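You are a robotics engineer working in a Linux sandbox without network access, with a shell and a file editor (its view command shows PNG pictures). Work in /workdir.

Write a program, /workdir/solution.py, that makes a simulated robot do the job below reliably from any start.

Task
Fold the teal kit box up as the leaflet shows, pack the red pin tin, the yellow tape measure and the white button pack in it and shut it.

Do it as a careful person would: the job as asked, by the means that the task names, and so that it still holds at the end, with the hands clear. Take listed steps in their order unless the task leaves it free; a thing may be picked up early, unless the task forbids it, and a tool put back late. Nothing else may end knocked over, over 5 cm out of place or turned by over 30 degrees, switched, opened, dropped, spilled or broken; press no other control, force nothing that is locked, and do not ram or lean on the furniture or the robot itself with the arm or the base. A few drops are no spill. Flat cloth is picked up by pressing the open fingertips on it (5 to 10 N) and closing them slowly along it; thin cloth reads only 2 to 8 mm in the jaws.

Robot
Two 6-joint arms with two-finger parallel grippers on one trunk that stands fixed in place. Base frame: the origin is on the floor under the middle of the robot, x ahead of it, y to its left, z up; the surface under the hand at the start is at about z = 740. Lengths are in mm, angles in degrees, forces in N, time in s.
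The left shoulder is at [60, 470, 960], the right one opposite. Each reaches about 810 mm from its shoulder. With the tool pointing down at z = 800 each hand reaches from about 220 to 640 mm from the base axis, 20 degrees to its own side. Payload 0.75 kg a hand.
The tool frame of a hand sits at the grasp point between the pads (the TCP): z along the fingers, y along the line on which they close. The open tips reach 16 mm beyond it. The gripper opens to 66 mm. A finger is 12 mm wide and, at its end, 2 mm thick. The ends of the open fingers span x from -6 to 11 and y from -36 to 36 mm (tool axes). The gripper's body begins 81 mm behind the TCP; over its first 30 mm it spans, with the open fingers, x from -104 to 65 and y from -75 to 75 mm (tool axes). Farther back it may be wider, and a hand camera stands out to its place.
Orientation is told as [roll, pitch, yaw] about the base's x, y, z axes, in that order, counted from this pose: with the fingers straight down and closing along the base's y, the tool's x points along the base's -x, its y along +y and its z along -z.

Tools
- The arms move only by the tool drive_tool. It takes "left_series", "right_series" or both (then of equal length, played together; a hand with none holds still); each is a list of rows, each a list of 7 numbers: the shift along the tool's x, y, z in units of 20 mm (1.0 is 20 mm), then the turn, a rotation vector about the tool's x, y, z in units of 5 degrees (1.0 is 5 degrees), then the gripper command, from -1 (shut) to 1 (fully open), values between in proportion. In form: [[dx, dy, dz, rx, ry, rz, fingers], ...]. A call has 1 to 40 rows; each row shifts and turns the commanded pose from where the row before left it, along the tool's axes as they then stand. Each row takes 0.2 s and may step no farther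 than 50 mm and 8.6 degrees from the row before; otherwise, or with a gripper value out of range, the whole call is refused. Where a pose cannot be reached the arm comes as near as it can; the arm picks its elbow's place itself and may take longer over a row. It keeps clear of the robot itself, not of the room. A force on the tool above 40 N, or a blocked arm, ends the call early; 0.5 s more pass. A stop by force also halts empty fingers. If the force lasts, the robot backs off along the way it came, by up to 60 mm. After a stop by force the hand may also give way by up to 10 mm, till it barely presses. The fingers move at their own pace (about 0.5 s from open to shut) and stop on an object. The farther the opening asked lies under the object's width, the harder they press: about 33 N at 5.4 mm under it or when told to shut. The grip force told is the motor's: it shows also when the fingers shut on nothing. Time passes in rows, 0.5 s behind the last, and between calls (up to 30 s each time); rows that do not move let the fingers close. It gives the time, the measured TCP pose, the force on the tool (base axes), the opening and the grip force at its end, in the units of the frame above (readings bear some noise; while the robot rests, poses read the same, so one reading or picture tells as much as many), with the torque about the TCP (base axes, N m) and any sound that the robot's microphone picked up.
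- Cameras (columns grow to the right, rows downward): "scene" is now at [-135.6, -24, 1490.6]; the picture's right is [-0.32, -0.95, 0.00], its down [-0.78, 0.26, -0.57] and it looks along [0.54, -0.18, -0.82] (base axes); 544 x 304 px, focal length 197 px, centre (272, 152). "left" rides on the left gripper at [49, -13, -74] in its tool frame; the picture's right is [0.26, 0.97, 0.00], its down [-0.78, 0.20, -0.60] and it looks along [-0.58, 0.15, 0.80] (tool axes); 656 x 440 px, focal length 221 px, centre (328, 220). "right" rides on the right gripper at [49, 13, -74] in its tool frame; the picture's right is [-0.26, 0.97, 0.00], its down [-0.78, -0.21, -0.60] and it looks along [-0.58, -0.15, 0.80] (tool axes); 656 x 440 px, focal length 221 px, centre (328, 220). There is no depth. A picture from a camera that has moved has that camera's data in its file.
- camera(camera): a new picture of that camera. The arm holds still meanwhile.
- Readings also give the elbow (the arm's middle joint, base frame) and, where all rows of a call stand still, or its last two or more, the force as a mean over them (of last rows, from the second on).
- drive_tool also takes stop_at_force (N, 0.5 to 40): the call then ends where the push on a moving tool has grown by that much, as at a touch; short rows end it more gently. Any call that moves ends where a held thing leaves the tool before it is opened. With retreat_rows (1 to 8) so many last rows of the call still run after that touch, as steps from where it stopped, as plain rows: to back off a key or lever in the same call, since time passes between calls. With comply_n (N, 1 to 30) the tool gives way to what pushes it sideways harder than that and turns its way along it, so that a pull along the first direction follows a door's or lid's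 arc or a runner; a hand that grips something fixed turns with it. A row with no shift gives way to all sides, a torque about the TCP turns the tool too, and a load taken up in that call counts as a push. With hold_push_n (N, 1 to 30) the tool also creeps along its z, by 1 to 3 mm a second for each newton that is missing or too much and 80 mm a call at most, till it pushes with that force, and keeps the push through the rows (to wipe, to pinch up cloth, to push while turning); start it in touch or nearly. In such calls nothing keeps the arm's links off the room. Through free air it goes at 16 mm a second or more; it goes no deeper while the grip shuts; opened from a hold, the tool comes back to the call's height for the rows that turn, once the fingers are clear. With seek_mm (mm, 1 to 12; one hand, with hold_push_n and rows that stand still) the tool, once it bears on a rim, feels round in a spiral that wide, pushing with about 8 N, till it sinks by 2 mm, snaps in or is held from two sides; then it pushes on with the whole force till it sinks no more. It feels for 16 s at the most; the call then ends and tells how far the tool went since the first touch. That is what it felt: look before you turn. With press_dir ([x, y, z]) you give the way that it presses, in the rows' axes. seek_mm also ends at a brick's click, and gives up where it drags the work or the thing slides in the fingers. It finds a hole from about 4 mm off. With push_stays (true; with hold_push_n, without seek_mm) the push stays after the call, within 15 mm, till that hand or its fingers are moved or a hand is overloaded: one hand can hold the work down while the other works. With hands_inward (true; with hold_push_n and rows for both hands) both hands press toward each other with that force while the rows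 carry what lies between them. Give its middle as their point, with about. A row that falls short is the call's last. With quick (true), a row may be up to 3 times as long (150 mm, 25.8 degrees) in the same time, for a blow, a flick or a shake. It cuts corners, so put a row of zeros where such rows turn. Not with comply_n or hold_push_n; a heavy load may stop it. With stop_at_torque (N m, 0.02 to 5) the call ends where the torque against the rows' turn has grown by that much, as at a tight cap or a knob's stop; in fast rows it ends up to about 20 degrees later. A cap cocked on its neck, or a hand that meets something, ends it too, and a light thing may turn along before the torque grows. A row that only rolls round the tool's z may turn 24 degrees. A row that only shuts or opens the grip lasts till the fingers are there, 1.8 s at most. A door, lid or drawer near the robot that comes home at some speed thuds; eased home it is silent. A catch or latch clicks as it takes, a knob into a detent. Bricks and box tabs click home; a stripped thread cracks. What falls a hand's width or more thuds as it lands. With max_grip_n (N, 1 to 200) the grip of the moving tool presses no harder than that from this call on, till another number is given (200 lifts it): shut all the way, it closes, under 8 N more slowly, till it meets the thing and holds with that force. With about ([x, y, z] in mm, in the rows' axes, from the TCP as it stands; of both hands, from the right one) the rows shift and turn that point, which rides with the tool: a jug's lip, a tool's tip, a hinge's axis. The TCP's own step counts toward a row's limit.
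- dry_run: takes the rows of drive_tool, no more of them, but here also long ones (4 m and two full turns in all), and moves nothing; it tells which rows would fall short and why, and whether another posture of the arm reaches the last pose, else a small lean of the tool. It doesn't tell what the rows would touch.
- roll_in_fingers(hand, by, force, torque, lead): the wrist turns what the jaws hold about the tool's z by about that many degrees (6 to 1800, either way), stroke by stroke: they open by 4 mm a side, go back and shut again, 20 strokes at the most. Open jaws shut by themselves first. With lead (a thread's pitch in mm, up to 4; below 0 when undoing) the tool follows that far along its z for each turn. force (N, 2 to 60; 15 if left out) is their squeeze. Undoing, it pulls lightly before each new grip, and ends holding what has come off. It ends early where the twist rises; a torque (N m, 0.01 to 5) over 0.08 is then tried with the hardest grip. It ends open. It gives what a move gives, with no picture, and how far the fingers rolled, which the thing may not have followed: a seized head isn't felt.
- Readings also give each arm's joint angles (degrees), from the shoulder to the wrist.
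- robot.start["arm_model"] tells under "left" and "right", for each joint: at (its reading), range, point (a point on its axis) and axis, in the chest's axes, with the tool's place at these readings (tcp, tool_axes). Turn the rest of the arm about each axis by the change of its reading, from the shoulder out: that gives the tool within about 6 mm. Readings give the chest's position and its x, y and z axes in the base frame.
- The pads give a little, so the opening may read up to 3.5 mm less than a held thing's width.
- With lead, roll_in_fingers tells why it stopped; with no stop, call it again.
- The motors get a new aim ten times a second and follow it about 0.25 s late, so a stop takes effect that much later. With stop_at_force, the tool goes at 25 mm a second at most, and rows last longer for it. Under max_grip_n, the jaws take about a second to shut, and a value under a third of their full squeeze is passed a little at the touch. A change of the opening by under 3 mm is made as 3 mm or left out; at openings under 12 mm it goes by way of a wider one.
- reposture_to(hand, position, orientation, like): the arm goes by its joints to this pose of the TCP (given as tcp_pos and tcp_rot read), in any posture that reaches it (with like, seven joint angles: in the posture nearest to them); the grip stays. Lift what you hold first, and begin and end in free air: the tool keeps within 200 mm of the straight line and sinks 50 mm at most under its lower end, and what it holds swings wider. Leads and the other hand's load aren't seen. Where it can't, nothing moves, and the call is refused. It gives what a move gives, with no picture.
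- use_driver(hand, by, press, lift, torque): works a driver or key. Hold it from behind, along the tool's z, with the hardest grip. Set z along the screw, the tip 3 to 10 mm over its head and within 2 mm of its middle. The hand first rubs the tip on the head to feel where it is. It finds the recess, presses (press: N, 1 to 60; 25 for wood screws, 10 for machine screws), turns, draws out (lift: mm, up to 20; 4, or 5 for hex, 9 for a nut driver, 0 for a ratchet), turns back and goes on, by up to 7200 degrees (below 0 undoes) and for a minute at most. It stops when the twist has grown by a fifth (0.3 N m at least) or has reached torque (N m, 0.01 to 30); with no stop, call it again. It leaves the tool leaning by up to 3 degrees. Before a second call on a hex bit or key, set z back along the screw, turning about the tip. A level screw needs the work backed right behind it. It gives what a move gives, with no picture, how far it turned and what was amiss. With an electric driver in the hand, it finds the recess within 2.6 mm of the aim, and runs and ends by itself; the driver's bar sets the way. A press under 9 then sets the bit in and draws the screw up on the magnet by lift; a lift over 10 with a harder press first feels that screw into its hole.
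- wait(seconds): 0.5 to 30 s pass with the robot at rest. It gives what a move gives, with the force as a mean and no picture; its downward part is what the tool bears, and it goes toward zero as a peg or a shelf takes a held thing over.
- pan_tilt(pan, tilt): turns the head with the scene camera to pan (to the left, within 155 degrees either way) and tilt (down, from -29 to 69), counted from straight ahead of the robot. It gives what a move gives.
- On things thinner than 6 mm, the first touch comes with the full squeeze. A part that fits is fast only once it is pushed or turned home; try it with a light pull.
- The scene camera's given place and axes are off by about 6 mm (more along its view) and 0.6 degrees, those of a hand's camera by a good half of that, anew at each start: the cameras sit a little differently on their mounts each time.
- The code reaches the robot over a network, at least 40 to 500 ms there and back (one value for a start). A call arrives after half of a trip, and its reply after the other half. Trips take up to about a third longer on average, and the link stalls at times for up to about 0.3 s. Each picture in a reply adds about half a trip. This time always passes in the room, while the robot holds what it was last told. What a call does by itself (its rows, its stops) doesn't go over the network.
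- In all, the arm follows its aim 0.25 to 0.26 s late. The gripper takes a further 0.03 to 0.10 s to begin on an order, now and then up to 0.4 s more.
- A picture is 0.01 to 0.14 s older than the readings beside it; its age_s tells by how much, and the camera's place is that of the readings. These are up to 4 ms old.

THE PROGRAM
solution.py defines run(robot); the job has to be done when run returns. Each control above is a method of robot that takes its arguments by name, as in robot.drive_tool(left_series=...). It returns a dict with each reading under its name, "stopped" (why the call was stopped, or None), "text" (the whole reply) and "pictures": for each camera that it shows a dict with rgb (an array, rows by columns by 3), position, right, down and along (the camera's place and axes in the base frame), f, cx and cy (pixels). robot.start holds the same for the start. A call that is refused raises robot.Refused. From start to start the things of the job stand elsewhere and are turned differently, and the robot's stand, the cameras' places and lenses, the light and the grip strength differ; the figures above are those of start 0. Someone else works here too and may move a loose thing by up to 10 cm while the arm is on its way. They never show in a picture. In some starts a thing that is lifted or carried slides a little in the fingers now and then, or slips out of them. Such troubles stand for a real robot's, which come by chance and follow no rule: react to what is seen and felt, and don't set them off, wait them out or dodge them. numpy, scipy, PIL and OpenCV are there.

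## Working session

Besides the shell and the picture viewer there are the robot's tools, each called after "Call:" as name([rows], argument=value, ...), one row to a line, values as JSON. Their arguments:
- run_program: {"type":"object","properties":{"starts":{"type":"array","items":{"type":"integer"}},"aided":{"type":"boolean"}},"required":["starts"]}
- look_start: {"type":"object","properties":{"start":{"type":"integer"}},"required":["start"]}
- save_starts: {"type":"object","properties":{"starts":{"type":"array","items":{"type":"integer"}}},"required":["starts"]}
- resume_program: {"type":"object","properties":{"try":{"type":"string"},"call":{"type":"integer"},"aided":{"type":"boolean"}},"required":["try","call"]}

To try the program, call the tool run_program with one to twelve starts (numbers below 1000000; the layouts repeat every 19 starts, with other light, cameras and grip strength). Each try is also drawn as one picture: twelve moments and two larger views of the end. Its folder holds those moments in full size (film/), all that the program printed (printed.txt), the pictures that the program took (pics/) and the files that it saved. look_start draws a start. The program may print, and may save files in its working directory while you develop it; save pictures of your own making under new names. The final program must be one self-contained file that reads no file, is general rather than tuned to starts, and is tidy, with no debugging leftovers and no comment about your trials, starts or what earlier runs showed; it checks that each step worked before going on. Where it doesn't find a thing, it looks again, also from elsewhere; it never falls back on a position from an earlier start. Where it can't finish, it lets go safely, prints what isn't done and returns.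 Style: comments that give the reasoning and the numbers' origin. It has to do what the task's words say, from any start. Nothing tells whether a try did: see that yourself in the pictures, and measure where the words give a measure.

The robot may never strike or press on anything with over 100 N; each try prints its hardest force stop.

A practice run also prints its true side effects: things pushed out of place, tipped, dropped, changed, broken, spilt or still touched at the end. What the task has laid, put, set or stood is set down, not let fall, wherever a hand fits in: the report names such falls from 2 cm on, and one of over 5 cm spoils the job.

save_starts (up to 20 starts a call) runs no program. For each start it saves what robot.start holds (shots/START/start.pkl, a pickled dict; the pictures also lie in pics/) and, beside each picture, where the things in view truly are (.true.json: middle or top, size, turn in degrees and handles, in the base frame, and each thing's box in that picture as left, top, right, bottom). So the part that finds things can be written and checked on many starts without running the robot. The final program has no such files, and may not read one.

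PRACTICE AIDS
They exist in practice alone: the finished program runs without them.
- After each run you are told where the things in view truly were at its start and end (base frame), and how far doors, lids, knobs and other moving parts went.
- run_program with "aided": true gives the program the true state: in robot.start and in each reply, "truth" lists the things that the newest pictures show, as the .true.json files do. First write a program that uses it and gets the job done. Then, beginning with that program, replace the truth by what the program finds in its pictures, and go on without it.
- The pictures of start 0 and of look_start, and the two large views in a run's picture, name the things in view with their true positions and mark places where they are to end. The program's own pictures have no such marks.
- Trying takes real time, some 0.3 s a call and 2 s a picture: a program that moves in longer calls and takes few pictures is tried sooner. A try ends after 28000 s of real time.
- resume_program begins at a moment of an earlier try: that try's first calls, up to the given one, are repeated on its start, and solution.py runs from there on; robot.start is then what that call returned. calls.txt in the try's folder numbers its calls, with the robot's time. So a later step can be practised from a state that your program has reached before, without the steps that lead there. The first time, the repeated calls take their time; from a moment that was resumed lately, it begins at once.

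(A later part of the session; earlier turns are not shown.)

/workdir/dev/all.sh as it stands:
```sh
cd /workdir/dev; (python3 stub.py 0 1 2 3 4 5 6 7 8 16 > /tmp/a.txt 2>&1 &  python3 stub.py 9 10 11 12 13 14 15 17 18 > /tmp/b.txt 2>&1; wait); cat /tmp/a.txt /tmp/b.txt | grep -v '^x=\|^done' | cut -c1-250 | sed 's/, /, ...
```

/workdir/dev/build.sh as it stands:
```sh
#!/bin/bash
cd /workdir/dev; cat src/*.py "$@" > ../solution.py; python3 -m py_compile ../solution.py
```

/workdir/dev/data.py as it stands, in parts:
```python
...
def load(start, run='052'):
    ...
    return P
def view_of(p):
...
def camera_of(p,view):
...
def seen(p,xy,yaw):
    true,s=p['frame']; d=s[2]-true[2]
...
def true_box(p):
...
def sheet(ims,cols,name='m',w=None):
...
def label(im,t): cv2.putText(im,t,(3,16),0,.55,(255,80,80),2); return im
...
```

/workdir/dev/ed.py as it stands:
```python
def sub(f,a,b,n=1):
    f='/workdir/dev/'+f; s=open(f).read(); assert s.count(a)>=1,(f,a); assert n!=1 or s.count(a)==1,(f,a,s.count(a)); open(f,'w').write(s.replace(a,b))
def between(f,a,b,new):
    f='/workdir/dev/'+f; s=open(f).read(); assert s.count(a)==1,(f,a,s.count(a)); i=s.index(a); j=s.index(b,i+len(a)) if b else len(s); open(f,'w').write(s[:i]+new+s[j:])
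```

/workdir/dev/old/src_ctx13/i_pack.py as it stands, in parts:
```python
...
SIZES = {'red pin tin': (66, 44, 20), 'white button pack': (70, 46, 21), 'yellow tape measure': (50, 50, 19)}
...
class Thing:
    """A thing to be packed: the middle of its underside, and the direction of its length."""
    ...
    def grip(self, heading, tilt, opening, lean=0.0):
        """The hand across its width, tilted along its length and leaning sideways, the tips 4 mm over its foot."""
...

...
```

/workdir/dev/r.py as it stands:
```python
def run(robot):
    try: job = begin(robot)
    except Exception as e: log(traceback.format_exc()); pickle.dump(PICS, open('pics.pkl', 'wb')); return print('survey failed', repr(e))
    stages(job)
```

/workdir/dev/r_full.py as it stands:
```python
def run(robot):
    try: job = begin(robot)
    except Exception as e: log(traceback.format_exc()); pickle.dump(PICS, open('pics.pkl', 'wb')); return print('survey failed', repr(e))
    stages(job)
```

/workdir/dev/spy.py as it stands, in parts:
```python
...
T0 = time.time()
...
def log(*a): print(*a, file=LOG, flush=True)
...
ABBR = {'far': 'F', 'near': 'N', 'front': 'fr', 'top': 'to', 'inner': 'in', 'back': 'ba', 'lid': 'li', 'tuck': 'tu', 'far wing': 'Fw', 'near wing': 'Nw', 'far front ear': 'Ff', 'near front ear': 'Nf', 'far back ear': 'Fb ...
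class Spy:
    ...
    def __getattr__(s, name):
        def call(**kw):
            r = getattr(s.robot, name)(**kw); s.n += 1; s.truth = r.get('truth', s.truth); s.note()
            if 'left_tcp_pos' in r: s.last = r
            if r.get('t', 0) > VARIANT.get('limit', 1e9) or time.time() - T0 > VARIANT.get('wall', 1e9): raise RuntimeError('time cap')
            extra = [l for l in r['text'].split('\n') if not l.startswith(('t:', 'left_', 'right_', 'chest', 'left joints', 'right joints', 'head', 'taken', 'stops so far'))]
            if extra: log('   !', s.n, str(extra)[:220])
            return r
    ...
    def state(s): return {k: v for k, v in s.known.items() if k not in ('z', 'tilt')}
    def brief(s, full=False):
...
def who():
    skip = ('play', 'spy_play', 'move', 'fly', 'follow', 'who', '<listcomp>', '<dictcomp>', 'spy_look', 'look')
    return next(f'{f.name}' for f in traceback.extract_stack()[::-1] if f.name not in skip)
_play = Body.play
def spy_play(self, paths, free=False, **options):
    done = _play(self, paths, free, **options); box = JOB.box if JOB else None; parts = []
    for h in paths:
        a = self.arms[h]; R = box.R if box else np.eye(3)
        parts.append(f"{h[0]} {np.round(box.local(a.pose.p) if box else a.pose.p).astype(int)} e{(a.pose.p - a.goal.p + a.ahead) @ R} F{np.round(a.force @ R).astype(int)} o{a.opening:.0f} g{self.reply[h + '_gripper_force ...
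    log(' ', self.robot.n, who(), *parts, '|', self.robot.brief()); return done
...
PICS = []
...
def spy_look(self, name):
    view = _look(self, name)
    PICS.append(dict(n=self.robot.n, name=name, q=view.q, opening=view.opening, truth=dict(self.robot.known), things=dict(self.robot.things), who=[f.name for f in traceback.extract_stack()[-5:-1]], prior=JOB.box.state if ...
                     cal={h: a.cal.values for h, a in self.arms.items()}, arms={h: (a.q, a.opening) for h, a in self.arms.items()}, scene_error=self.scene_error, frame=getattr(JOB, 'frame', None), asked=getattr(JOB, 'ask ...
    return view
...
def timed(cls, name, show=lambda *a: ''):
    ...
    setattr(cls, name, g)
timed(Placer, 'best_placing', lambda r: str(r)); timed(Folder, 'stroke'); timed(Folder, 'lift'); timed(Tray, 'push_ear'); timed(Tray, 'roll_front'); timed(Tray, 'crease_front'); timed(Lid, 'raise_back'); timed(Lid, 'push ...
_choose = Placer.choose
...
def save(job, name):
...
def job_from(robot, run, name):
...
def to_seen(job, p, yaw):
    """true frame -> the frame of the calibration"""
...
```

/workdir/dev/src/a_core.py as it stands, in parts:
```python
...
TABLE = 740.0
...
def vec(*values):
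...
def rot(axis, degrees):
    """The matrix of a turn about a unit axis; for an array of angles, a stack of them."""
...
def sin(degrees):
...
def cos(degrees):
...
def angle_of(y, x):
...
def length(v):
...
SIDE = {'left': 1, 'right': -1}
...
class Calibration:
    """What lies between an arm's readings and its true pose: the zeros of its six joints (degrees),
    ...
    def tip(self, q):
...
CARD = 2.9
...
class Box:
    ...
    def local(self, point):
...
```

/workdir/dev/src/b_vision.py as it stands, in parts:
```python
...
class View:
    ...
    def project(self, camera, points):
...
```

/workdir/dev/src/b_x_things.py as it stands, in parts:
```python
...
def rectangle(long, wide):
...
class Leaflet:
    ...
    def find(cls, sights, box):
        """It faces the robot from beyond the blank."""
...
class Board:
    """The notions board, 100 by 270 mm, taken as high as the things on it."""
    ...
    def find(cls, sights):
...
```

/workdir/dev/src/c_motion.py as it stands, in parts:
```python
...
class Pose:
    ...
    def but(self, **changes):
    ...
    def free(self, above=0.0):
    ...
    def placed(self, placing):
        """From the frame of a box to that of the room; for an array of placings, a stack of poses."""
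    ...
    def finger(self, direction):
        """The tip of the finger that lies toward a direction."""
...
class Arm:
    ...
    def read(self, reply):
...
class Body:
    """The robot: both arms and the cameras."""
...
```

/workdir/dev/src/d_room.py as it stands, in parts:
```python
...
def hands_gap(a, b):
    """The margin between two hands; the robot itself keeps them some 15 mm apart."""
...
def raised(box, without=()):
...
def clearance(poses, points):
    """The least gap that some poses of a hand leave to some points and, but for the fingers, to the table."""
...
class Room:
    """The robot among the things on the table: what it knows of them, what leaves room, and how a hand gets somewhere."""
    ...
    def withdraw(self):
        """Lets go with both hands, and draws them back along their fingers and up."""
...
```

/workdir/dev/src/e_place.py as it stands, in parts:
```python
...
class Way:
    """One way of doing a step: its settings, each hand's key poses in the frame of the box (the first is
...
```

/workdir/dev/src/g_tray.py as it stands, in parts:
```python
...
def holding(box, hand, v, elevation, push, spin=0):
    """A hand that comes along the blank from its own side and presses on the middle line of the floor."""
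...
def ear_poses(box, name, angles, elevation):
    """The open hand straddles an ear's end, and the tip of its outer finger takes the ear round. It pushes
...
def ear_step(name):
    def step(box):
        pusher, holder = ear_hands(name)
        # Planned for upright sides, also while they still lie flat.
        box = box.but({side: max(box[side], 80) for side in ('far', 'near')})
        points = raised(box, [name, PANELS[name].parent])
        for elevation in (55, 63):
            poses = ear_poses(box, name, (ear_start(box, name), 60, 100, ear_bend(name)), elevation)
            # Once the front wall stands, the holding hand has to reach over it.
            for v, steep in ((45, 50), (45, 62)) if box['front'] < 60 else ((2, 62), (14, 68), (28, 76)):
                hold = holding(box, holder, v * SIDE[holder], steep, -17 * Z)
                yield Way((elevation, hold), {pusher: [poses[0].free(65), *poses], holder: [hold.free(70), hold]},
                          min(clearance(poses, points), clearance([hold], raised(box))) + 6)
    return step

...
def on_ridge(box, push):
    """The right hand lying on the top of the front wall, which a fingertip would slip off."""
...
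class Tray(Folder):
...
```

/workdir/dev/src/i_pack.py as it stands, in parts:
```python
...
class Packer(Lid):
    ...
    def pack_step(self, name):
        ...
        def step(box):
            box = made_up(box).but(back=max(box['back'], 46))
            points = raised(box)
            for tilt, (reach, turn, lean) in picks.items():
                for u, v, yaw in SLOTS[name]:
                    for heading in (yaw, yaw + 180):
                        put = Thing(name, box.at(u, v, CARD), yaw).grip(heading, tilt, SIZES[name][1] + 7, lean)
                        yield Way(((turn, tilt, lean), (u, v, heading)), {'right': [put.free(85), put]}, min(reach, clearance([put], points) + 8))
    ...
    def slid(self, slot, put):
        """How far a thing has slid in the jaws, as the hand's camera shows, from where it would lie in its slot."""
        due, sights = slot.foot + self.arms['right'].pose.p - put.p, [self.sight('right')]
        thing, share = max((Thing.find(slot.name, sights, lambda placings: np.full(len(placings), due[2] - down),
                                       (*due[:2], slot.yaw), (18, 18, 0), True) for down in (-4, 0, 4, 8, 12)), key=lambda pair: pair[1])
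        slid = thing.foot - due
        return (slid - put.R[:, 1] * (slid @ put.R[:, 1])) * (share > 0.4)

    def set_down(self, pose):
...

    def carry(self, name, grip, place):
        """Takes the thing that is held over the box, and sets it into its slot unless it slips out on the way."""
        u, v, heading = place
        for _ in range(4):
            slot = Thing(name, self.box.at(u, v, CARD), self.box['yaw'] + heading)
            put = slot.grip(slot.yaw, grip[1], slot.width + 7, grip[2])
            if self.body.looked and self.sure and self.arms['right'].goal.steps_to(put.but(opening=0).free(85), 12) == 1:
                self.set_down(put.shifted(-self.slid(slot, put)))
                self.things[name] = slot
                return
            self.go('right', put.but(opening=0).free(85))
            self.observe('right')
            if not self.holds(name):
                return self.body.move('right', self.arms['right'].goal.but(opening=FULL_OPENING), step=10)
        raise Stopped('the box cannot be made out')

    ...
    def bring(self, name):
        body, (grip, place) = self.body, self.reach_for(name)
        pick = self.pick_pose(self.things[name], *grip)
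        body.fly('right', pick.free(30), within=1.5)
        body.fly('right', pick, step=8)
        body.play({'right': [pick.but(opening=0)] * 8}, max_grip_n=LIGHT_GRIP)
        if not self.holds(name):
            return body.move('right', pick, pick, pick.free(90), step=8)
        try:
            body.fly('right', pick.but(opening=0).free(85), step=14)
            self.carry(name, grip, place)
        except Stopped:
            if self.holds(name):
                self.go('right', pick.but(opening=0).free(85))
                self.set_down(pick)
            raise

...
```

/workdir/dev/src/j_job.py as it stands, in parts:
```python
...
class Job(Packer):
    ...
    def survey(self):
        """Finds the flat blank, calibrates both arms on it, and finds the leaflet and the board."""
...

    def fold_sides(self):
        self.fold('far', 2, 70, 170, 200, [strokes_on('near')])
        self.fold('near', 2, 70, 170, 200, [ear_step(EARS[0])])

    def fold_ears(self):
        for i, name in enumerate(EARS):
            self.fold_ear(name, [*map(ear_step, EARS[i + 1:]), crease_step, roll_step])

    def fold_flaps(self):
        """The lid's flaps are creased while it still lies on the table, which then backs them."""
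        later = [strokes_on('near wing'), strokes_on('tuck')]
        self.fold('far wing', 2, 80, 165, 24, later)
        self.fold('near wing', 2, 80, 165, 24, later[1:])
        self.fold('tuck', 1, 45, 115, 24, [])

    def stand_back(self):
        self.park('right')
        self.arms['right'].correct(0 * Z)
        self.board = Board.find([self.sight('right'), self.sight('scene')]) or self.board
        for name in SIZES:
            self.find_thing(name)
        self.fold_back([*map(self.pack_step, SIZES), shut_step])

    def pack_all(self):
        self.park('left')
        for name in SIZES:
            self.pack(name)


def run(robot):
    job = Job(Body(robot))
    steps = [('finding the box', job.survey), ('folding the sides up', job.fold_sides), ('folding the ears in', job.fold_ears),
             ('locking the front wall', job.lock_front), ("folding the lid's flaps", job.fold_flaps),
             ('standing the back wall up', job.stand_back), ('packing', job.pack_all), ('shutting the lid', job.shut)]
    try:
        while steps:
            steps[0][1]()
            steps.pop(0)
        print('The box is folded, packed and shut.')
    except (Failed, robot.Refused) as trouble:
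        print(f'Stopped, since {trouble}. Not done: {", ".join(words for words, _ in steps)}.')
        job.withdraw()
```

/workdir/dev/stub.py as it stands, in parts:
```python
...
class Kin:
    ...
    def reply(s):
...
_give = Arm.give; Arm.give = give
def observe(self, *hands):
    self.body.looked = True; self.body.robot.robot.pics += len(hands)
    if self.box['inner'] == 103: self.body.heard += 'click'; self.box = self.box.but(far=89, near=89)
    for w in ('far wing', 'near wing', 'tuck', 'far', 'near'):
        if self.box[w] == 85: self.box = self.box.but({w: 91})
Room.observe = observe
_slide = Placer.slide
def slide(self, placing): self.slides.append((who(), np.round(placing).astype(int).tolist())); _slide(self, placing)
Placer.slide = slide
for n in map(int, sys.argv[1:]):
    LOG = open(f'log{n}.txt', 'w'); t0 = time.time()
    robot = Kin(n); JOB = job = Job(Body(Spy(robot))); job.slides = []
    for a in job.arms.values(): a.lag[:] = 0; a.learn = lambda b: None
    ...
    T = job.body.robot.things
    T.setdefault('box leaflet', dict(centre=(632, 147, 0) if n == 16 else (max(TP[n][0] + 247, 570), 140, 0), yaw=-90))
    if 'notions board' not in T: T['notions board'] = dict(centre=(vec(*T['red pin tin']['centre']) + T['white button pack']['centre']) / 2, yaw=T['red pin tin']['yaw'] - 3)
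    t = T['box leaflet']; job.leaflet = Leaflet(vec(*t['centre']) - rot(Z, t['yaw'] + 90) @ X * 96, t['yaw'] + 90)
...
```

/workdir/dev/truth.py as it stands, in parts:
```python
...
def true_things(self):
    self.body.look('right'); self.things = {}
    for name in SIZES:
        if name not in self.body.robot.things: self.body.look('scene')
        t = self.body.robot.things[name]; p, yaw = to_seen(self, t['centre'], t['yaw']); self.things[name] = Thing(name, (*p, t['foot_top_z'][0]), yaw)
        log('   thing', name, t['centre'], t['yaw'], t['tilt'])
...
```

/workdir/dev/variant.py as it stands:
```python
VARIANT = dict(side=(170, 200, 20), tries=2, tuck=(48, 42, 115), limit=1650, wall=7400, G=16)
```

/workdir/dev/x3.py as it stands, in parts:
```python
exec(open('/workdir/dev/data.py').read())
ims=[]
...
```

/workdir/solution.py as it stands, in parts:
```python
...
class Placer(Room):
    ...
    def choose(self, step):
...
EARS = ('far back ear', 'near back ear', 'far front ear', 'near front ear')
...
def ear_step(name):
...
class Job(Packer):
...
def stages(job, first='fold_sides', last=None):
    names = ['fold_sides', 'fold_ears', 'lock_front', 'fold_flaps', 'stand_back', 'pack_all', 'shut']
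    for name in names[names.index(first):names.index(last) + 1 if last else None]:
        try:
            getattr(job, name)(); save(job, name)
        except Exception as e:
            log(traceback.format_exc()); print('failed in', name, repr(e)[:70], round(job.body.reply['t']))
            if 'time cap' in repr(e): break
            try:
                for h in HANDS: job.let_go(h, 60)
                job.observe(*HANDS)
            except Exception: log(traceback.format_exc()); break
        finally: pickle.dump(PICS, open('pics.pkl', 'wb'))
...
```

```bash
cd /workdir/dev; python3 - <<'EOF'
exec(open('/workdir/dev/ed.py').read())
f='src/i_pack.py'
sub(f,".grip(heading, tilt, SIZES[name][1] + 7, lean)",".grip(heading, tilt, SIZES[name][1] + 7)")
sub(f,"            put = slot.grip(slot.yaw, grip[1], slot.width + 7, grip[2])\n","            put = slot.grip(slot.yaw, tilt, slot.width + 7)\n")
sub(f,'''    def carry(self, name, grip, place):
        """Takes the thing that is held over the box, and sets it into its slot unless it slips out on the way."""''','''    def carry(self, name, tilt, place):
        """Takes the thing that is held over the box, and sets it into its slot unless it slips out on the way.
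        It has settled square to the jaws, so the hand no longer leans."""''')
sub(f,"self.carry(name, grip, place)","self.carry(name, grip[1], place)")
EOF
cat > x4.py <<'EOF'
exec(open('/workdir/dev/data.py').read())
ims=[]
def outline(im,v,c,th,col):
    o=rectangle(th.length,th.width) if th.length>th.width else 25*np.array([(cos(a),sin(a)) for a in range(0,360,24)])
    for h in (0,th.height):
        px=v.project(c,th.foot+np.c_[o,np.full(len(o),h)]@rot(Z,th.yaw).T); cv2.polylines(im,[np.round(px*16).astype(np.int32)],True,col,1,cv2.LINE_AA,4)
for s in (31,32,33,35,36,37,40,47,48):
    P=load(s)
    for i,p in enumerate(P):
        if p['who'][-1]=='pack' and p['name']=='right':
            v=view_of(p); c=camera_of(p,v); tip=Calibration('right',p['cal']['right']).tip(p['q'])[0]
            n=min(SIZES,key=lambda n:length(seen(p,p['things'][n]['centre'],0)[0]-tip[:2])); t=p['things'][n]; xy,y=seen(p,t['centre'],t['yaw']); z=t['foot_top_z'][0]
            R=Calibration('right',p['cal']['right']).tip(p['q'])[1]; yaw=angle_of(R[1,1],R[0,1])+90
            r=[Thing.find(n,[(v,c)],lambda pl:np.full(len(pl),z-d),(*(xy+[5,-4]),yaw),(18,18,0),True) for d in (-8,-4,0,4,8,12)]
            th,share=max(r,key=lambda a:a[1]); a=rot(Z,yaw).T@(th.foot-[*xy,z])
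            print(s,n[0],'tilt',t['tilt'],'held',a,[round(b[1],2).item() for b in r],'at0',rot(Z,yaw).T@(r[2][0].foot-[*xy,z]),end=' | ')
            im=v.rgb.copy(); outline(im,v,c,th,(0,0,255)); ims.append(label(cv2.resize(im[20:320,130:530],None,fx=.8,fy=.8),str(s)))
            p=P[i+1]; v=view_of(p); c=camera_of(p,v); t=p['things'][n]; xy,y=seen(p,t['centre'],t['yaw']); b=true_box(p)
            th,share=Thing.find(n,[(v,c)],lambda pl:np.full(len(pl),TABLE+CARD),(b['x'],b['y'],0),(72,72,90),True)
            print('put',np.r_[th.foot[:2]-xy,((th.yaw-y+90)%180-90)*(n!=TAPE)],round(share,2),b.local(vec(*xy,t['foot_top_z'][0])))
            im=v.rgb.copy(); outline(im,v,c,th,(0,0,255)); ims.append(label(cv2.resize(im[20:320,130:530],None,fx=.8,fy=.8),str(s)))
sheet(ims[:18],6)
EOF
python3 x4.py
```

```text
31 r tilt 1 held [-1.5 -1.2  0. ] [0.31, 0.4, 0.57, 0.37, 0.33, 0.37] at0 [-1.5 -1.2  0. ] | put [0.5 0.9 1.2] 1.15 [-38.1  22.8   3. ]
31 w tilt 1 held [-0.  -0.5  4. ] [0.38, 0.45, 0.32, 0.42, 0.44, 0.44] at0 [-5.8 24.1  0. ] | put [0.3 0.  0.2] 1.0 [32.  24.9  3. ]
31 y tilt 1 held [ 1.3 -0.6  0. ] [0.23, 0.26, 0.39, 0.32, 0.34, 0.25] at0 [ 1.3 -0.6  0. ] | put [-0.9  0.2  0. ] 0.97 [  1. -34.   3.]
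32 r tilt 1 held [-1.8  0.7  0. ] [0.26, 0.33, 0.61, 0.28, 0.27, 0.27] at0 [-1.8  0.7  0. ] | put [0.6 0.4 0.5] 0.82 [-31.8  24.8   3. ]
32 w tilt 1 held [2.2 0.  0. ] [0.46, 0.5, 0.55, 0.4, 0.41, 0.34] at0 [2.2 0.  0. ] | put [-22.2 107.   84.3] 0.4 [ -42.6 -152.5    5. ]
33 r tilt 0 held [-3.9  0.7 -4. ] [0.26, 0.32, 0.45, 0.45, 0.33, 0.33] at0 [ 1.1 -0.9  0. ] | put [0.4 0.6 0.7] 1.13 [-39.5  22.5   3. ]
33 w tilt 1 held [-0.1 -2.7  4. ] [0.47, 0.61, 0.51, 0.46, 0.5, 0.45] at0 [-0.6 -1.5  0. ] | put [-0.1  2.3  2.2] 0.78 [39.6 23.2  3. ]
33 y tilt 1 held [0.  0.2 0. ] [0.16, 0.23, 0.44, 0.38, 0.3, 0.22] at0 [0.  0.2 0. ] | put [1.7 1.  0. ] 0.9 [ -1.5 -31.7   3. ]
35 r tilt 1 held [ 0.6 -0.5  0. ] [0.36, 0.38, 0.73, 0.38, 0.31, 0.31] at0 [ 0.6 -0.5  0. ] | put [ 0.7 -0.3 -0.2] 1.0 [-34.2  19.5   3. ]
35 w tilt 1 held [ 1.1 -0.7  0. ] [0.36, 0.44, 0.58, 0.4, 0.32, 0.36] at0 [ 1.1 -0.7  0. ] | put [-0.1  0.1 -0.6] 1.0 [32.  23.9  3. ]
35 y tilt 1 held [-3.   1.1 -4. ] [0.19, 0.28, 0.33, 0.34, 0.3, 0.25] at0 [1.8 1.  0. ] | Traceback (most recent call last):
  File "/workdir/dev/x4.py", line 18, in <module>
    p=P[i+1]; v=view_of(p); c=camera_of(p,v); t=p['things'][n]; xy,y=seen(p,t['centre'],t['yaw']); b=true_box(p)
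      ~^^^^^
IndexError: list index out of range
```

View /workdir/v/m.png

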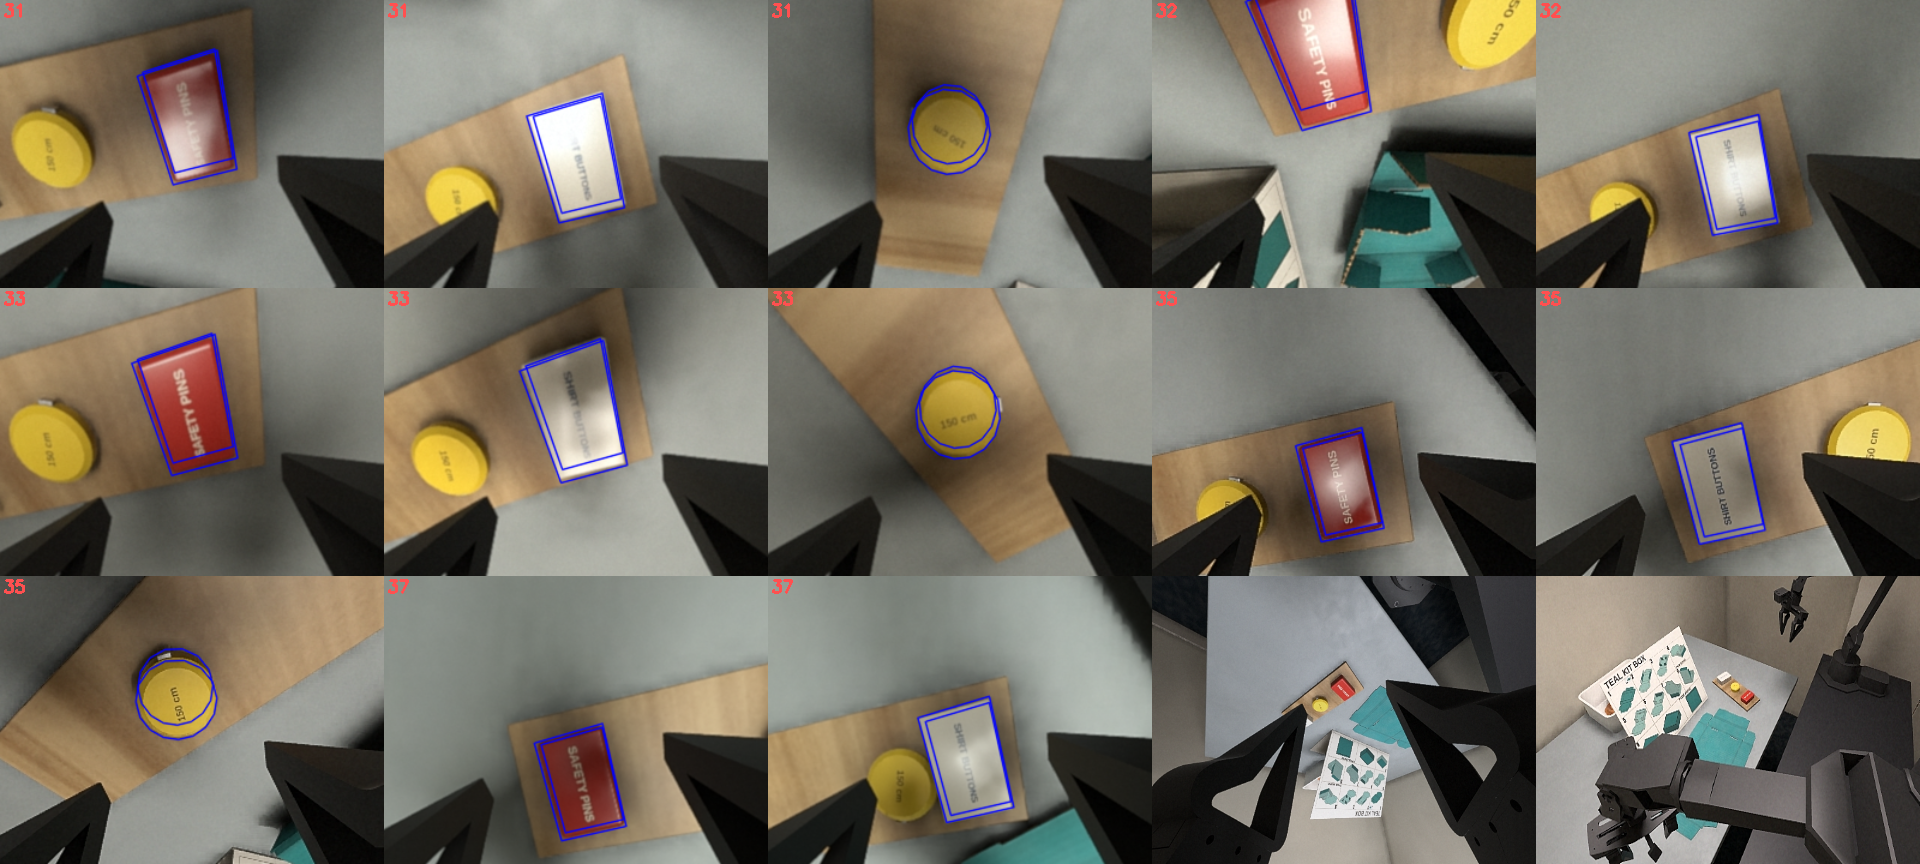

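```bash
cd /workdir/dev; ./sec 052_start32 '>pack white' 26 150 | grep -v margin; grep -h "thing \(red\|white\|yellow\)" ../runs/052_start3[35]/log.txt | head -24 | awk '{$1=$1};1' | paste - - - | cut -c1-200
```

```text
>pack white button pack
 628 go r [-23 -251 108] e[-0.5 4.3 4.3] F[3 7 -2] o64 g0 | 
 thing red pin tin [340.0, 116.0, 753.0] 84.0 0
 thing white button pack [320.0, -161.0, 759.0] 98.0 0
 thing yellow tape measure [408.0, -142.0, 758.0] 82.0 0
 630 pack r [-22 -252 46] e[0 2.7 2.6] F[1 0 2] o64 g0 | 
 631 pack r [-23 -255 43] e[-0.6 -0.2 -0.6] F[-1 -1 2] o64 g0 | 
 632 pack r [-22 -256 13] e[0.2 -0.9 -0.8] F[-2 -3 2] o64 g0 | 
 633 pack r [-21 -254 15] e[1.5 1.7 1.7] F[2 4 0] o45 g10 | 
 634 pack r [-22 -256 99] e[-0.1 -0.6 0.9] F[0 -1 -3] o45 g10 | 
 635 go r [30 27 87] e[-1.1 -0.6 -5.1] F[-5 -9 1] o45 g10 | x=422 y=274 yaw=8 fr=15.4 to=58.2
 637 pack r [33 29 61] e[1.9 1 -1.2] F[-1 0 3] o45 g10 | y=275 fr=4.3 to=51 in=0.2
 638 pack r [32 26 58] e[0.5 -2 -4.6] F[0 1 -3] o45 g10 | fr=2.9 to=48.9
 639 pack r [31 26 59] e[0.3 -1.7 -3.7] F[3 6 -3] o45 g10 | 
 640 pack r [31 28 62] e[0.1 0.3 -0.8] F[7 14 -3] o45 g10 | fr=5.7
 641 pack r [32 26 16] e[1 -1.4 0.1] F[-4 -7 3] o45 g10 | fr=-0 to=9.5 in=-4.2
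 642 pack r [32 27 15] e[1 -0.2 -0.7] F[-5 -11 3] o45 g10 | to=8.5
 643 pack r [33 29 10] e[1.9 1.9 2.6] F[0 -1 5] o45 g10 | y=276 z=742 to=3.4
 644 pack r [31 28 8] e[-0.1 0.6 0.9] F[-6 -12 3] o53 g0 | y=275 z=741 to=5.4 in=-3
 645 pack r [30 27 102] e[-1.2 -0.2 -0.5] F[0 0 -3] o53 g0 | fr=2.8 to=17.8
 -> 646 x=422 y=275 yaw=8 N=75.7 fr=2.8 ba=39.5 Nf=80.7 Nb=75.5 to=17.8 in=-2.3 F=74.1 Ff=83.1 Fb=74.1 li=6.5 Nw=87.9 Fw=91.2 tu=56.8
>pack yellow tape measure
thing red pin tin [526.0, -285.0, 759.0] 110.0 0	thing white button pack [351.0, -338.0, 759.0] 102.0 0	thing yellow tape measure [440.0, -312.0, 758.0] 87.0 0
thing red pin tin [526.0, -285.0, 759.0] 110.0 0	thing white button pack [351.0, -338.0, 759.0] 102.0 0	thing yellow tape measure [440.0, -312.0, 758.0] 87.0 0
thing red pin tin [333.0, -3.0, 753.0] 169.0 0	thing white button pack [351.0, -338.0, 759.0] 102.0 0	thing yellow tape measure [440.0, -312.0, 758.0] 87.0 0
thing red pin tin [333.0, -4.0, 753.0] 169.0 0	thing white button pack [411.0, -17.0, 753.0] -11.0 0	thing yellow tape measure [440.0, -312.0, 758.0] 87.0 0
thing red pin tin [295.0, -157.0, 759.0] -118.0 0	thing white button pack [450.0, -249.0, 759.0] -125.0 0	thing yellow tape measure [369.0, -196.0, 758.0] -142.0 0
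thing red pin tin [295.0, -157.0, 759.0] -118.0 0	thing white button pack [450.0, -249.0, 759.0] -125.0 0	thing yellow tape measure [369.0, -196.0, 758.0] -142.0 0
thing red pin tin [361.0, 88.0, 753.0] 85.0 0	thing white button pack [450.0, -249.0, 759.0] -125.0 0	thing yellow tape measure [369.0, -196.0, 758.0] -142.0 0
thing red pin tin [361.0, 88.0, 753.0] 85.0 0	thing white button pack [427.0, 86.0, 753.0] 84.0 0	thing yellow tape measure [369.0, -195.0, 758.0] -142.0 0
```

```bash
cd /workdir/dev; python3 - <<'EOF'
exec(open('/workdir/dev/ed.py').read())
sub('src/i_pack.py','''        slid = thing.foot - due
        return (slid - put.R[:, 1] * (slid @ put.R[:, 1])) * (share > 0.4)
''','''        # So near, and half hidden by the fingers, it is placed to 4 mm only; and it cannot have slid toward a finger.
        slid = thing.foot - due
        return slid * (share > 0.4 and abs(slid @ put.R[:, 1]) < 3 and length(slid) > 6.5)
''')
f='spy.py'
sub(f,"timed(Packer, 'pack')","timed(Packer, 'bring'); timed(Packer, 'slid', lambda r: str(r)); timed(Room, 'back_off'); timed(Room, 'look_around'); timed(Placer, 'slide')")
sub(f,"skip = ('play', 'spy_play', 'move', 'fly', 'follow', 'who', '<listcomp>', '<dictcomp>', 'spy_look', 'look')","skip = ('play', 'spy_play', 'move', 'fly', 'follow', 'release', 'who', '<listcomp>', '<dictcomp>', 'spy_look', 'look')")
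sub(f,"    done = _play(self, paths, free, **options); box","    try: done = _play(self, paths, free, **options)\n    except Stopped as e: log('   ! ', who(), e); raise\n    box")
sub(f,"frame=getattr(JOB, 'frame', None), asked=getattr(JOB, 'asked', None)))","frame=getattr(JOB, 'frame', None), doubt=dict(JOB.doubt), locked=JOB.locked))")
sub(f,"traceback.extract_stack()[-5:-1]]","traceback.extract_stack()[-9:-1]]")
EOF
cat > truth.py <<'EOF'
FITS = []
_follow_box = follow_box
def follow_box(*a):
    FITS.append(_follow_box(*a)); return FITS[-1]
def short(box): return ' '.join(f'{ABBR.get(k, k)}={v:.0f}' for k, v in box.state.items() if abs(v) > 3)
_observe = Room.observe
def spy_observe(self, *hands):
    FITS.clear(); _observe(self, *hands); r = self.body.robot; st = r.state()
    head = ('   ->', r.n, ''.join(h[0] for h in hands), ' '.join(f'{f.share:.2f}/{f.count}' for f in FITS), '' if self.sure else 'UNSURE', *[self.arms[h].offset for h in hands])
    if 'x' not in st: return log(*head, short(self.box))
    p, yaw = to_seen(self, (st['x'], st['y']), st['yaw']); true = self.box.but(st).placed((*p, yaw))
    d = {k: self.box[k] - true[k] for k in true.state}; d['inner'] += d['top']; d['top'] /= 2
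    off = [k for k, v in d.items() if abs(v) > (3.5 if k in 'xy' else 1.5 if k == 'yaw' else 5)]
    bad = [k for k, v in d.items() if abs(v) > (8 if k in 'xy' else 4 if k == 'yaw' else 25 if 'ear' in k else 14)]
    log(*head, r.brief(True), *(['ERR'] + [f'{ABBR.get(k, k)} {self.box[k]:.0f}/{true[k]:.0f}' for k in off] if off else []), 'BAD' if bad else '')
    if bad and VARIANT.get('help'): self.box, self.sure = true, True; log('   HELP', bad)
Room.observe = spy_observe
_spot = Packer.spot
def spy_spot(self, name, sights, *a):
    ok = _spot(self, name, sights, *a); t = self.body.robot.things.get(name); th = self.things.get(name)
    if t:
        p, yaw = to_seen(self, t['centre'], t['yaw'])
        log('   thing', name, ok, t['centre'], t['yaw'], t['tilt'], 'err', *([np.r_[th.foot - [*p, t['foot_top_z'][0]], (th.yaw - yaw + 90) % 180 - 90]] if ok else []))
    else: log('   thing', name, ok, *([th.foot, round(th.yaw)] if ok else []))
    return ok
Packer.spot = spy_spot
_calibrate = calibrate
def calibrate(views, box):
    r = _calibrate(views, box); log('CALIBRATE', r[2].placing, [(len(m), np.median(abs(m)).round(2).item()) for m in r[3]]); return r
def begin(robot):
    global JOB
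    JOB = job = Job(Body(Spy(robot))); job.survey(); st = job.body.robot.state(); T = job.body.robot.things
    job.frame = (vec(st['x'], st['y'], st['yaw']) if 'x' in st else job.box.placing, job.box.placing)
    log('SURVEY', *job.frame, 'leaflet', job.leaflet.foot, 'board', job.board.centre, [(k, T[k]['centre']) for k in ('box leaflet', 'notions board') if k in T]); [log(a.cal.values) for a in job.arms.values()]
    save(job, 'survey'); return job
def stages(job, first='fold_sides', last=None):
    names = ['fold_sides', 'fold_ears', 'lock_front', 'fold_flaps', 'stand_back', 'pack_all', 'shut']
    try:
        for name in names[names.index(first):names.index(last) + 1 if last else None]:
            getattr(job, name)(); save(job, name); pickle.dump(PICS, open('pics.pkl', 'wb'))
        print('done', end=' ')
    except Exception as e:
        log(traceback.format_exc()); print('failed in', name, repr(e)[:70], end=' ')
        if 'time cap' not in repr(e): job.withdraw()
    finally: pickle.dump(PICS, open('pics.pkl', 'wb'))
    print('t', round(job.body.reply['t']), 'wall', round(time.time() - T0))
EOF
echo "VARIANT = dict(limit=2100, wall=8400, help=True)" > variant.py
python3 - <<'EOF'
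exec(open('/workdir/dev/ed.py').read())
f='stub.py'
between(f,"def observe(self, *hands):","_slide = ",'''def observe(self, *hands):
    self.body.looked = True; self.body.robot.robot.pics += len(hands) + 1; self.doubt = dict(self.DRIFT)
    if self.box['top'] == 90: self.body.heard += 'click'
    for w in ('far wing', 'near wing', 'tuck', 'far', 'near'):
        if self.box[w] == 85: self.box = self.box.but({w: 91 if 'wing' in w else 85})
Room.observe = observe
def spot(self, name, sights, reach=0):
    t = self.body.robot.things[name]; self.things.setdefault(name, Thing(name, (*t['centre'][:2], 749), t['yaw'])); return True
Packer.spot = spot; Packer.holds = lambda s, n: True; Packer.slid = lambda *a: 0 * Z; Board.find = classmethod(lambda c, s: None)
Room.sight = lambda s, n: None
_pinch = Tray.pinch_front; Tray.pinch_front = lambda s, a: _pinch(s, a) or True
''')
sub(f,"self.slides.append((who(), np.round(placing).astype(int).tolist()))","self.slides.append((0, np.round(placing).astype(int).tolist()))")
EOF
./build.sh spy.py truth.py variant.py r.py && time timeout 550 python3 stub.py 12 | cut -c1-300; tail -5 /tmp/off/log12.txt | cut -c1-200
```

```text
done t 926 wall 21
12 foot 532 calls 400 t 926 pics 130 cpu 21 [381.  90.  17.] [[384, 100, 0], [378, 60, -5]]
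  396 push_shut r [  0 -52  54] e[ 0. -0.  0.] F[0 0 0] o0 g5 | 
  397 let_go l [ 0 53 52] e[0. 0. 0.] F[0 0 0] o52 g5 | 
  398 push_shut l [  0 143 132] e[ 0.  0. -0.] F[0 0 0] o52 g5 | 
  399 let_go r [  0 -52  64] e[ 0. -0.  0.] F[0 0 0] o0 g5 | 
  400 push_shut r [   0 -175  125] e[ 0. -0.  0.] F[0 0 0] o66 g5 | 
real	0m21.503s
user	0m20.477s
sys	0m0.458s
```

```bash
cd /workdir/dev; cp r.py r_full.py; cat > r_res.py <<'EOF'
def run(robot):
    job = job_from(robot, '052_start31', 'fold_flaps')
    for a in job.arms.values(): a.offset = np.zeros(3)
    job.doubt, job.sure, job.things = dict(job.DRIFT), True, {}
    job.locked = ('far', 'near', *FRONT, 'far front ear', 'near front ear')
    stages(job, 'stand_back')
EOF
./build.sh spy.py truth.py variant.py r_res.py; grep CHECKPOINT ../runs/052_start31/log.txt | cut -c1-200
cat > /tmp/t.py <<'EOF'
import os; os.chdir('/tmp/off')
exec(open('/workdir/solution.py').read())
class R: start={'t':0}; Refused=Exception
job=job_from(R,'052_start31','fold_flaps'); print(vars(job).keys(), vars(job.body).keys(), vars(job.arms['left']).keys(), vars(job.leaflet), job.box.placing)
for a in job.arms.values(): a.offset = np.zeros(3)
job.doubt, job.sure, job.things = dict(job.DRIFT), True, {}
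for e in EARS[:2]: print(job.choose(ear_step(e))[0], [ (round(w.gap,1)) for w in ear_step(e)(job.box.placed(0*Z))])
EOF
python3 /tmp/t.py
```

```text
CHECKPOINT fold_sides call 157 t 343.7 x=420 y=61 yaw=7 Nf=-21.3 N=81.4 Nb=-21.3 F=82.1 Ff=-6.8 Fb=-7
CHECKPOINT fold_ears call 243 t 495.4 x=423 y=61 yaw=7 Nf=84.3 N=77.5 Nb=76.3 F=76.5 Ff=81.4 Fb=75.6
CHECKPOINT lock_front call 320 t 643.0 x=422 y=61 yaw=7 in=88.3 Nf=89.6 N=89.3 to=90.9 fr=89.4 Nb=76 F=89.3 Ff=89.6 Fb=75.4
CHECKPOINT fold_flaps call 519 t 1080.6 x=425 y=-28 yaw=-5 in=88.4 Nf=89.6 N=89.3 to=90.8 fr=89.4 Nb=75.6 F=89.3 Nw=89.9 Ff=89.6 Fb=74.9 Fw=89.9 tu=61.9
CHECKPOINT pack_all call 654 t 1319.2 x=429 y=-18 yaw=-5 in=102.4 Nf=89.9 N=88.4 to=76.6 fr=89.6 Nb=76.4 ba=7.8 F=88.4 Nw=88.3 Ff=89.9 li=16.7 Fb=75.7 Fw=89.9 tu=61.6
dict_keys(['body', 'arms', 'box', 'leaflet', 'board', 'frame']) dict_keys(['robot', 'reply', 'arms', 'scene_error', 'heard', 'looked']) dict_keys(['hand', 'cal', 'lag', 'doubt', 'q', 'opening', 'force', 'command', 'goal', 'sense', 'ahead']) {'foot': array([581.6, 104.8, 740. ]), 'R': array([[ 1., -0.,  0.],
       [ 0.,  1.,  0.],
       [ 0.,  0.,  1.]])} [425.1 -27.4  -5.2]
-21.415565285806164 [np.float64(-21.4), np.float64(-23.9), np.float64(-28.9), np.float64(-29.0), np.float64(-29.0), np.float64(-32.9)]
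-21.415565285806164 [np.float64(-21.4), np.float64(-23.9), np.float64(-28.9), np.float64(-29.0), np.float64(-29.0), np.float64(-32.9)]
```

```bash
cd /workdir/dev; cat >> /tmp/t.py <<'EOF'
box=job.box.placed(0*Z); name=EARS[0]
for el in (55,63):
  poses=ear_poses(box,name,(60,100,135,168),el)
  print(el,'pusher',[round(clearance([p],raised(box,[name,'far'])),1) for p in poses], [p.p.round() for p in poses])
  for v,steep,spin in ((-2,62,0),(-14,68,0),(-28,76,0),(-2,62,-90),(-14,66,-90),(-28,74,-90),(10,52,0),(10,52,-90)):
    h=holding(box,'right',v,steep,-17*Z,spin); print('  ',v,steep,spin,round(clearance([h],raised(box)),1),[round(hands_gap(p,h),1) for p in poses])
  h=on_ridge(box,(0,-16)); print('   ridge',[round(hands_gap(p,h),1) for p in poses])
  h=holding(box,'right',-45,50,-17*Z); print('   usual',[round(hands_gap(p,h),1) for p in poses])
flat=box.but({'far wing':0,'near wing':0,'tuck':0,'front':0,'top':0,'inner':0,'far front ear':0,'near front ear':0,'far':80,'near':80})
for n in EARS: print(n,[round(w.gap,1) for w in ear_step(n)(flat)])
EOF
python3 /tmp/t.py | sed 's/np.float64//g' | tail -n +4
```

```text
-21.415565285806164 [(-21.4), (-23.9), (-28.9), (-29.0), (-29.0), (-32.9)]
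-21.415565285806164 [(-21.4), (-23.9), (-28.9), (-29.0), (-29.0), (-32.9)]
55 pusher [(17.3), (30.8), (10.2), (18.3)] [array([ 37., 102., 764.]), array([ 35.,  68., 760.]), array([ 47.,  40., 754.]), array([ 70.,  25., 752.])]
   -2 62 0 1.9 [(20.8), (-16.8), (-24.8), (-21.4)]
   -14 68 0 11.3 [(19.0), (-20.1), (-26.9), (-23.9)]
   -28 76 0 8.3 [(13.4), (-20.2), (-26.8), (-28.9)]
   -2 62 -90 5.9 [(58.5), (20.9), (-7.6), (-27.7)]
   -14 66 -90 7.7 [(61.0), (22.4), (-5.9), (-25.9)]
   -28 74 -90 3.4 [(56.0), (16.3), (-10.6), (-27.9)]
   10 52 0 -11.8 [(31.7), (-5.1), (-16.3), (-17.0)]
   10 52 -90 -1.2 [(67.0), (32.6), (0.6), (-21.2)]
   ridge [(138.6), (101.7), (65.0), (50.4)]
   usual [(90.4), (49.9), (23.5), (27.6)]
63 pusher [(27.9), (33.8), (17.9), (30.4)] [array([ 37., 102., 765.]), array([ 35.,  68., 760.]), array([ 47.,  40., 755.]), array([ 70.,  25., 753.])]
   -2 62 0 1.9 [(0.5), (-19.3), (-24.8), (-29.0)]
   -14 68 0 11.3 [(-1.9), (-21.1), (-26.9), (-29.0)]
   -28 76 0 8.3 [(-7.8), (-23.9), (-26.8), (-32.9)]
   -2 62 -90 5.9 [(38.2), (1.5), (-17.3), (-37.1)]
   -14 66 -90 7.7 [(40.3), (2.7), (-15.2), (-35.4)]
   -28 74 -90 3.4 [(34.9), (-3.0), (-17.8), (-37.4)]
   10 52 0 -11.8 [(10.9), (-16.9), (-16.3), (-29.0)]
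   10 52 -90 -1.2 [(48.0), (14.4), (-11.3), (-30.3)]
   ridge [(131.2), (94.9), (60.1), (47.3)]
   usual [(69.3), (30.0), (18.4), (12.9)]
far back ear [(24.4), (-4.0), (12.9), (-17.7)]
near back ear [(24.8), (-4.0), (12.9), (-17.7)]
far front ear [(18.8), (4.4), (18.8), (-11.3)]
near front ear [(18.8), (4.4), (18.8), (-11.3)]
```

```bash
cd /workdir/dev; python3 - <<'EOF'
exec(open('/workdir/dev/ed.py').read())
sub('src/g_tray.py','''            # Once the front wall stands, the holding hand has to reach over it.
            for v, steep in ((45, 50), (45, 62)) if box['front'] < 60 else ((2, 62), (14, 68), (28, 76)):
                hold = holding(box, holder, v * SIDE[holder], steep, -17 * Z)
                yield Way((elevation, hold), {pusher: [poses[0].free(65), *poses], holder: [hold.free(70), hold]},
                          min(clearance(poses, points), clearance([hold], raised(box))) + 6)
''','''            holds = [holding(box, holder, 45 * SIDE[holder], steep, -17 * Z) for steep in (50, 62)]
            # Once the front wall stands, the right hand holds the box down by that.
            for hold in holds if box['front'] < 60 else [on_ridge(box, (0, -21))]:
                yield Way((elevation, hold), {pusher: [poses[0].free(65), *poses], holder: [hold.free(70), hold]},
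                          min(clearance(poses, points), clearance([hold], raised(box))) + 6)
''')
EOF
./build.sh spy.py truth.py variant.py r_res.py; python3 /tmp/t.py | sed 's/np.float64//g' | sed -n 2,3p
```

```text
       [ 0.,  1.,  0.],
       [ 0.,  0.,  1.]])} [425.1 -27.4  -5.2]
```

```bash
cd /workdir/dev; python3 /tmp/t.py | sed 's/np.float64//g' | sed -n 4,5p; ./build.sh spy.py truth.py variant.py r_res.py; cp ../solution.py /tmp/sol_stub.py; sed -i "s#exec(open('/workdir/solution.py').read())#exec(open('/tmp/sol_stub.py').read())#" stub.py; (nice bash all.sh > /tmp/all.txt 2>&1 &)
```

```text
7.638264275717811 [(7.6), (7.6)]
7.638264275717811 [(7.6), (7.6)]
```

Call:
resume_program(try="052_start31", call=519, aided=true)

```text
start 31: the program ran to its end; ended at 1175 s after 57 calls; force stops 2, the hardest at 47 N; side effects: none; picture: runs/056_start31/film.png
truly, at the start (base frame, mm): teal kit box middle [381.0, 90.0, 741.0], turned 17.0 degrees; red pin tin middle [402.0, -267.0, 759.0], turned -68.0 degrees; teal kit box inside top [381.0, 91.0, 743.0], turned 17.0 degrees; yellow tape measure middle [487.0, -237.0, 758.0], turned -91.0 degrees; white button pack middle [572.0, -207.0, 759.0], turned -75.0 degrees; notions board middle [487.0, -237.0, 744.0], turned -71.0 degrees; teal kit box inner wall middle [427.0, -63.0, 741.0], turned to -0.0 degrees (shut 90.0, open 0.0); teal kit box left front ear middle [301.0, -42.0, 741.0], turned to -0.0 degrees (shut 90.0, open 0.0); teal kit box left side middle [271.0, 57.0, 741.0], turned to 0.0 degrees (shut 90.0, open 0.0); teal kit box wall top middle [419.0, -36.0, 741.0], turned to -0.0 degrees (shut 90.0, open 0.0); teal kit box front wall middle [410.0, -8.0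, 741.0], turned to -0.0 degrees (shut 90.0, open 0.0); teal kit box left back ear middle [242.0, 154.0, 741.0], turned to 0.0 degrees (shut 90.0, open 0.0); teal kit box back wall middle [352.0, 188.0, 741.0], turned to -0.0 degrees (shut 90.0, open 0.0); teal kit box right side middle [491.0, 123.0, 741.0], turned to -0.0 degrees (shut 90.0, open 0.0); teal kit box left lid wing middle [223.0, 254.0, 741.0], turned to 0.0 degrees (shut 90.0, open 0.0); teal kit box right front ear middle [520.0, 24.0, 741.0], turned to -0.0 degrees (shut 90.0, open 0.0)
truly, at the end (base frame, mm): teal kit box middle [426.0, -30.0, 742.0], turned -6.0 degrees; red pin tin middle [399.0, -268.0, 759.0], turned -66.0 degrees; teal kit box inside top [426.0, -29.0, 743.0], turned -6.0 degrees; yellow tape measure middle [487.0, -237.0, 758.0], turned -91.0 degrees; white button pack middle [572.0, -207.0, 759.0], turned -75.0 degrees; teal kit box wall top middle [418.0, -103.0, 792.0], turned to 95.1 degrees (shut 90.0, open 0.0); teal kit box front wall middle [418.0, -107.0, 767.0], turned to 89.5 degrees (shut 90.0, open 0.0); teal kit box inner wall middle [419.0, -100.0, 767.0], turned to 84.1 degrees (shut 90.0, open 0.0); teal kit box left back ear middle [373.0, 46.0, 767.0], turned to 94.6 degrees (shut 90.0, open 0.0); teal kit box left side middle [337.0, -21.0, 767.0], turned to 89.8 degrees (shut 90.0, open 0.0); teal kit box right side middle [515.0, -40.0, 767.0], turned to 89.8 degrees (shut 90.0, open 0.0); teal kit box back wall middle [437.0, 71.0, 741.0], turned to 0.0 degrees (shut 90.0, open 0.0); teal kit box left lid wing middle [363.0, 180.0, 761.0], turned to 89.9 degrees (shut 90.0, open 0.0); teal kit box right back ear middle [494.0, 34.0, 767.0], turned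 to 95.0 degrees (shut 90.0, open 0.0); teal kit box lid middle [447.0, 168.0, 741.0], turned to -0.0 degrees (shut 90.0, open 0.0); notions board middle [487.0, -237.0, 744.0], turned -71.0 degrees
truly, parts that move: teal kit box inner wall turns from 90 (shut) to 0 (open) degrees: -0 at the start, -0 to 107.7 on the way, 84.1 at the end; teal kit box left front ear turns from 90 (shut) to 0 (open) degrees: -0 at the start, -43 to 164.3 on the way, 89.6 at the end; teal kit box left side turns from 90 (shut) to 0 (open) degrees: 0 at the start, 0 to 151.5 on the way, 89.8 at the end; teal kit box wall top turns from 90 (shut) to 0 (open) degrees: -0 at the start, -0 to 112.5 on the way, 95.1 at the end; teal kit box front wall turns from 90 (shut) to 0 (open) degrees: -0 at the start, -0 to 91.3 on the way, 89.5 at the end; teal kit box left back ear turns from 90 (shut) to 0 (open) degrees: 0 at the start, -43 to 172 on the way, 94.6 at the end; teal kit box back wall turns from 90 (shut) to 0 (open) degrees: -0 at the start, -1.1 to 0.9 on the way, 0 at the end; teal kit box right side turns from 90 (shut) to 0 (open) degrees: -0 at the start, -0 to 147.9 on the way, 89.8 at the end
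failed in stand_back TypeError("can't multiply sequence by non-int of type 'numpy.bool'") t 1174 wall 5264
```

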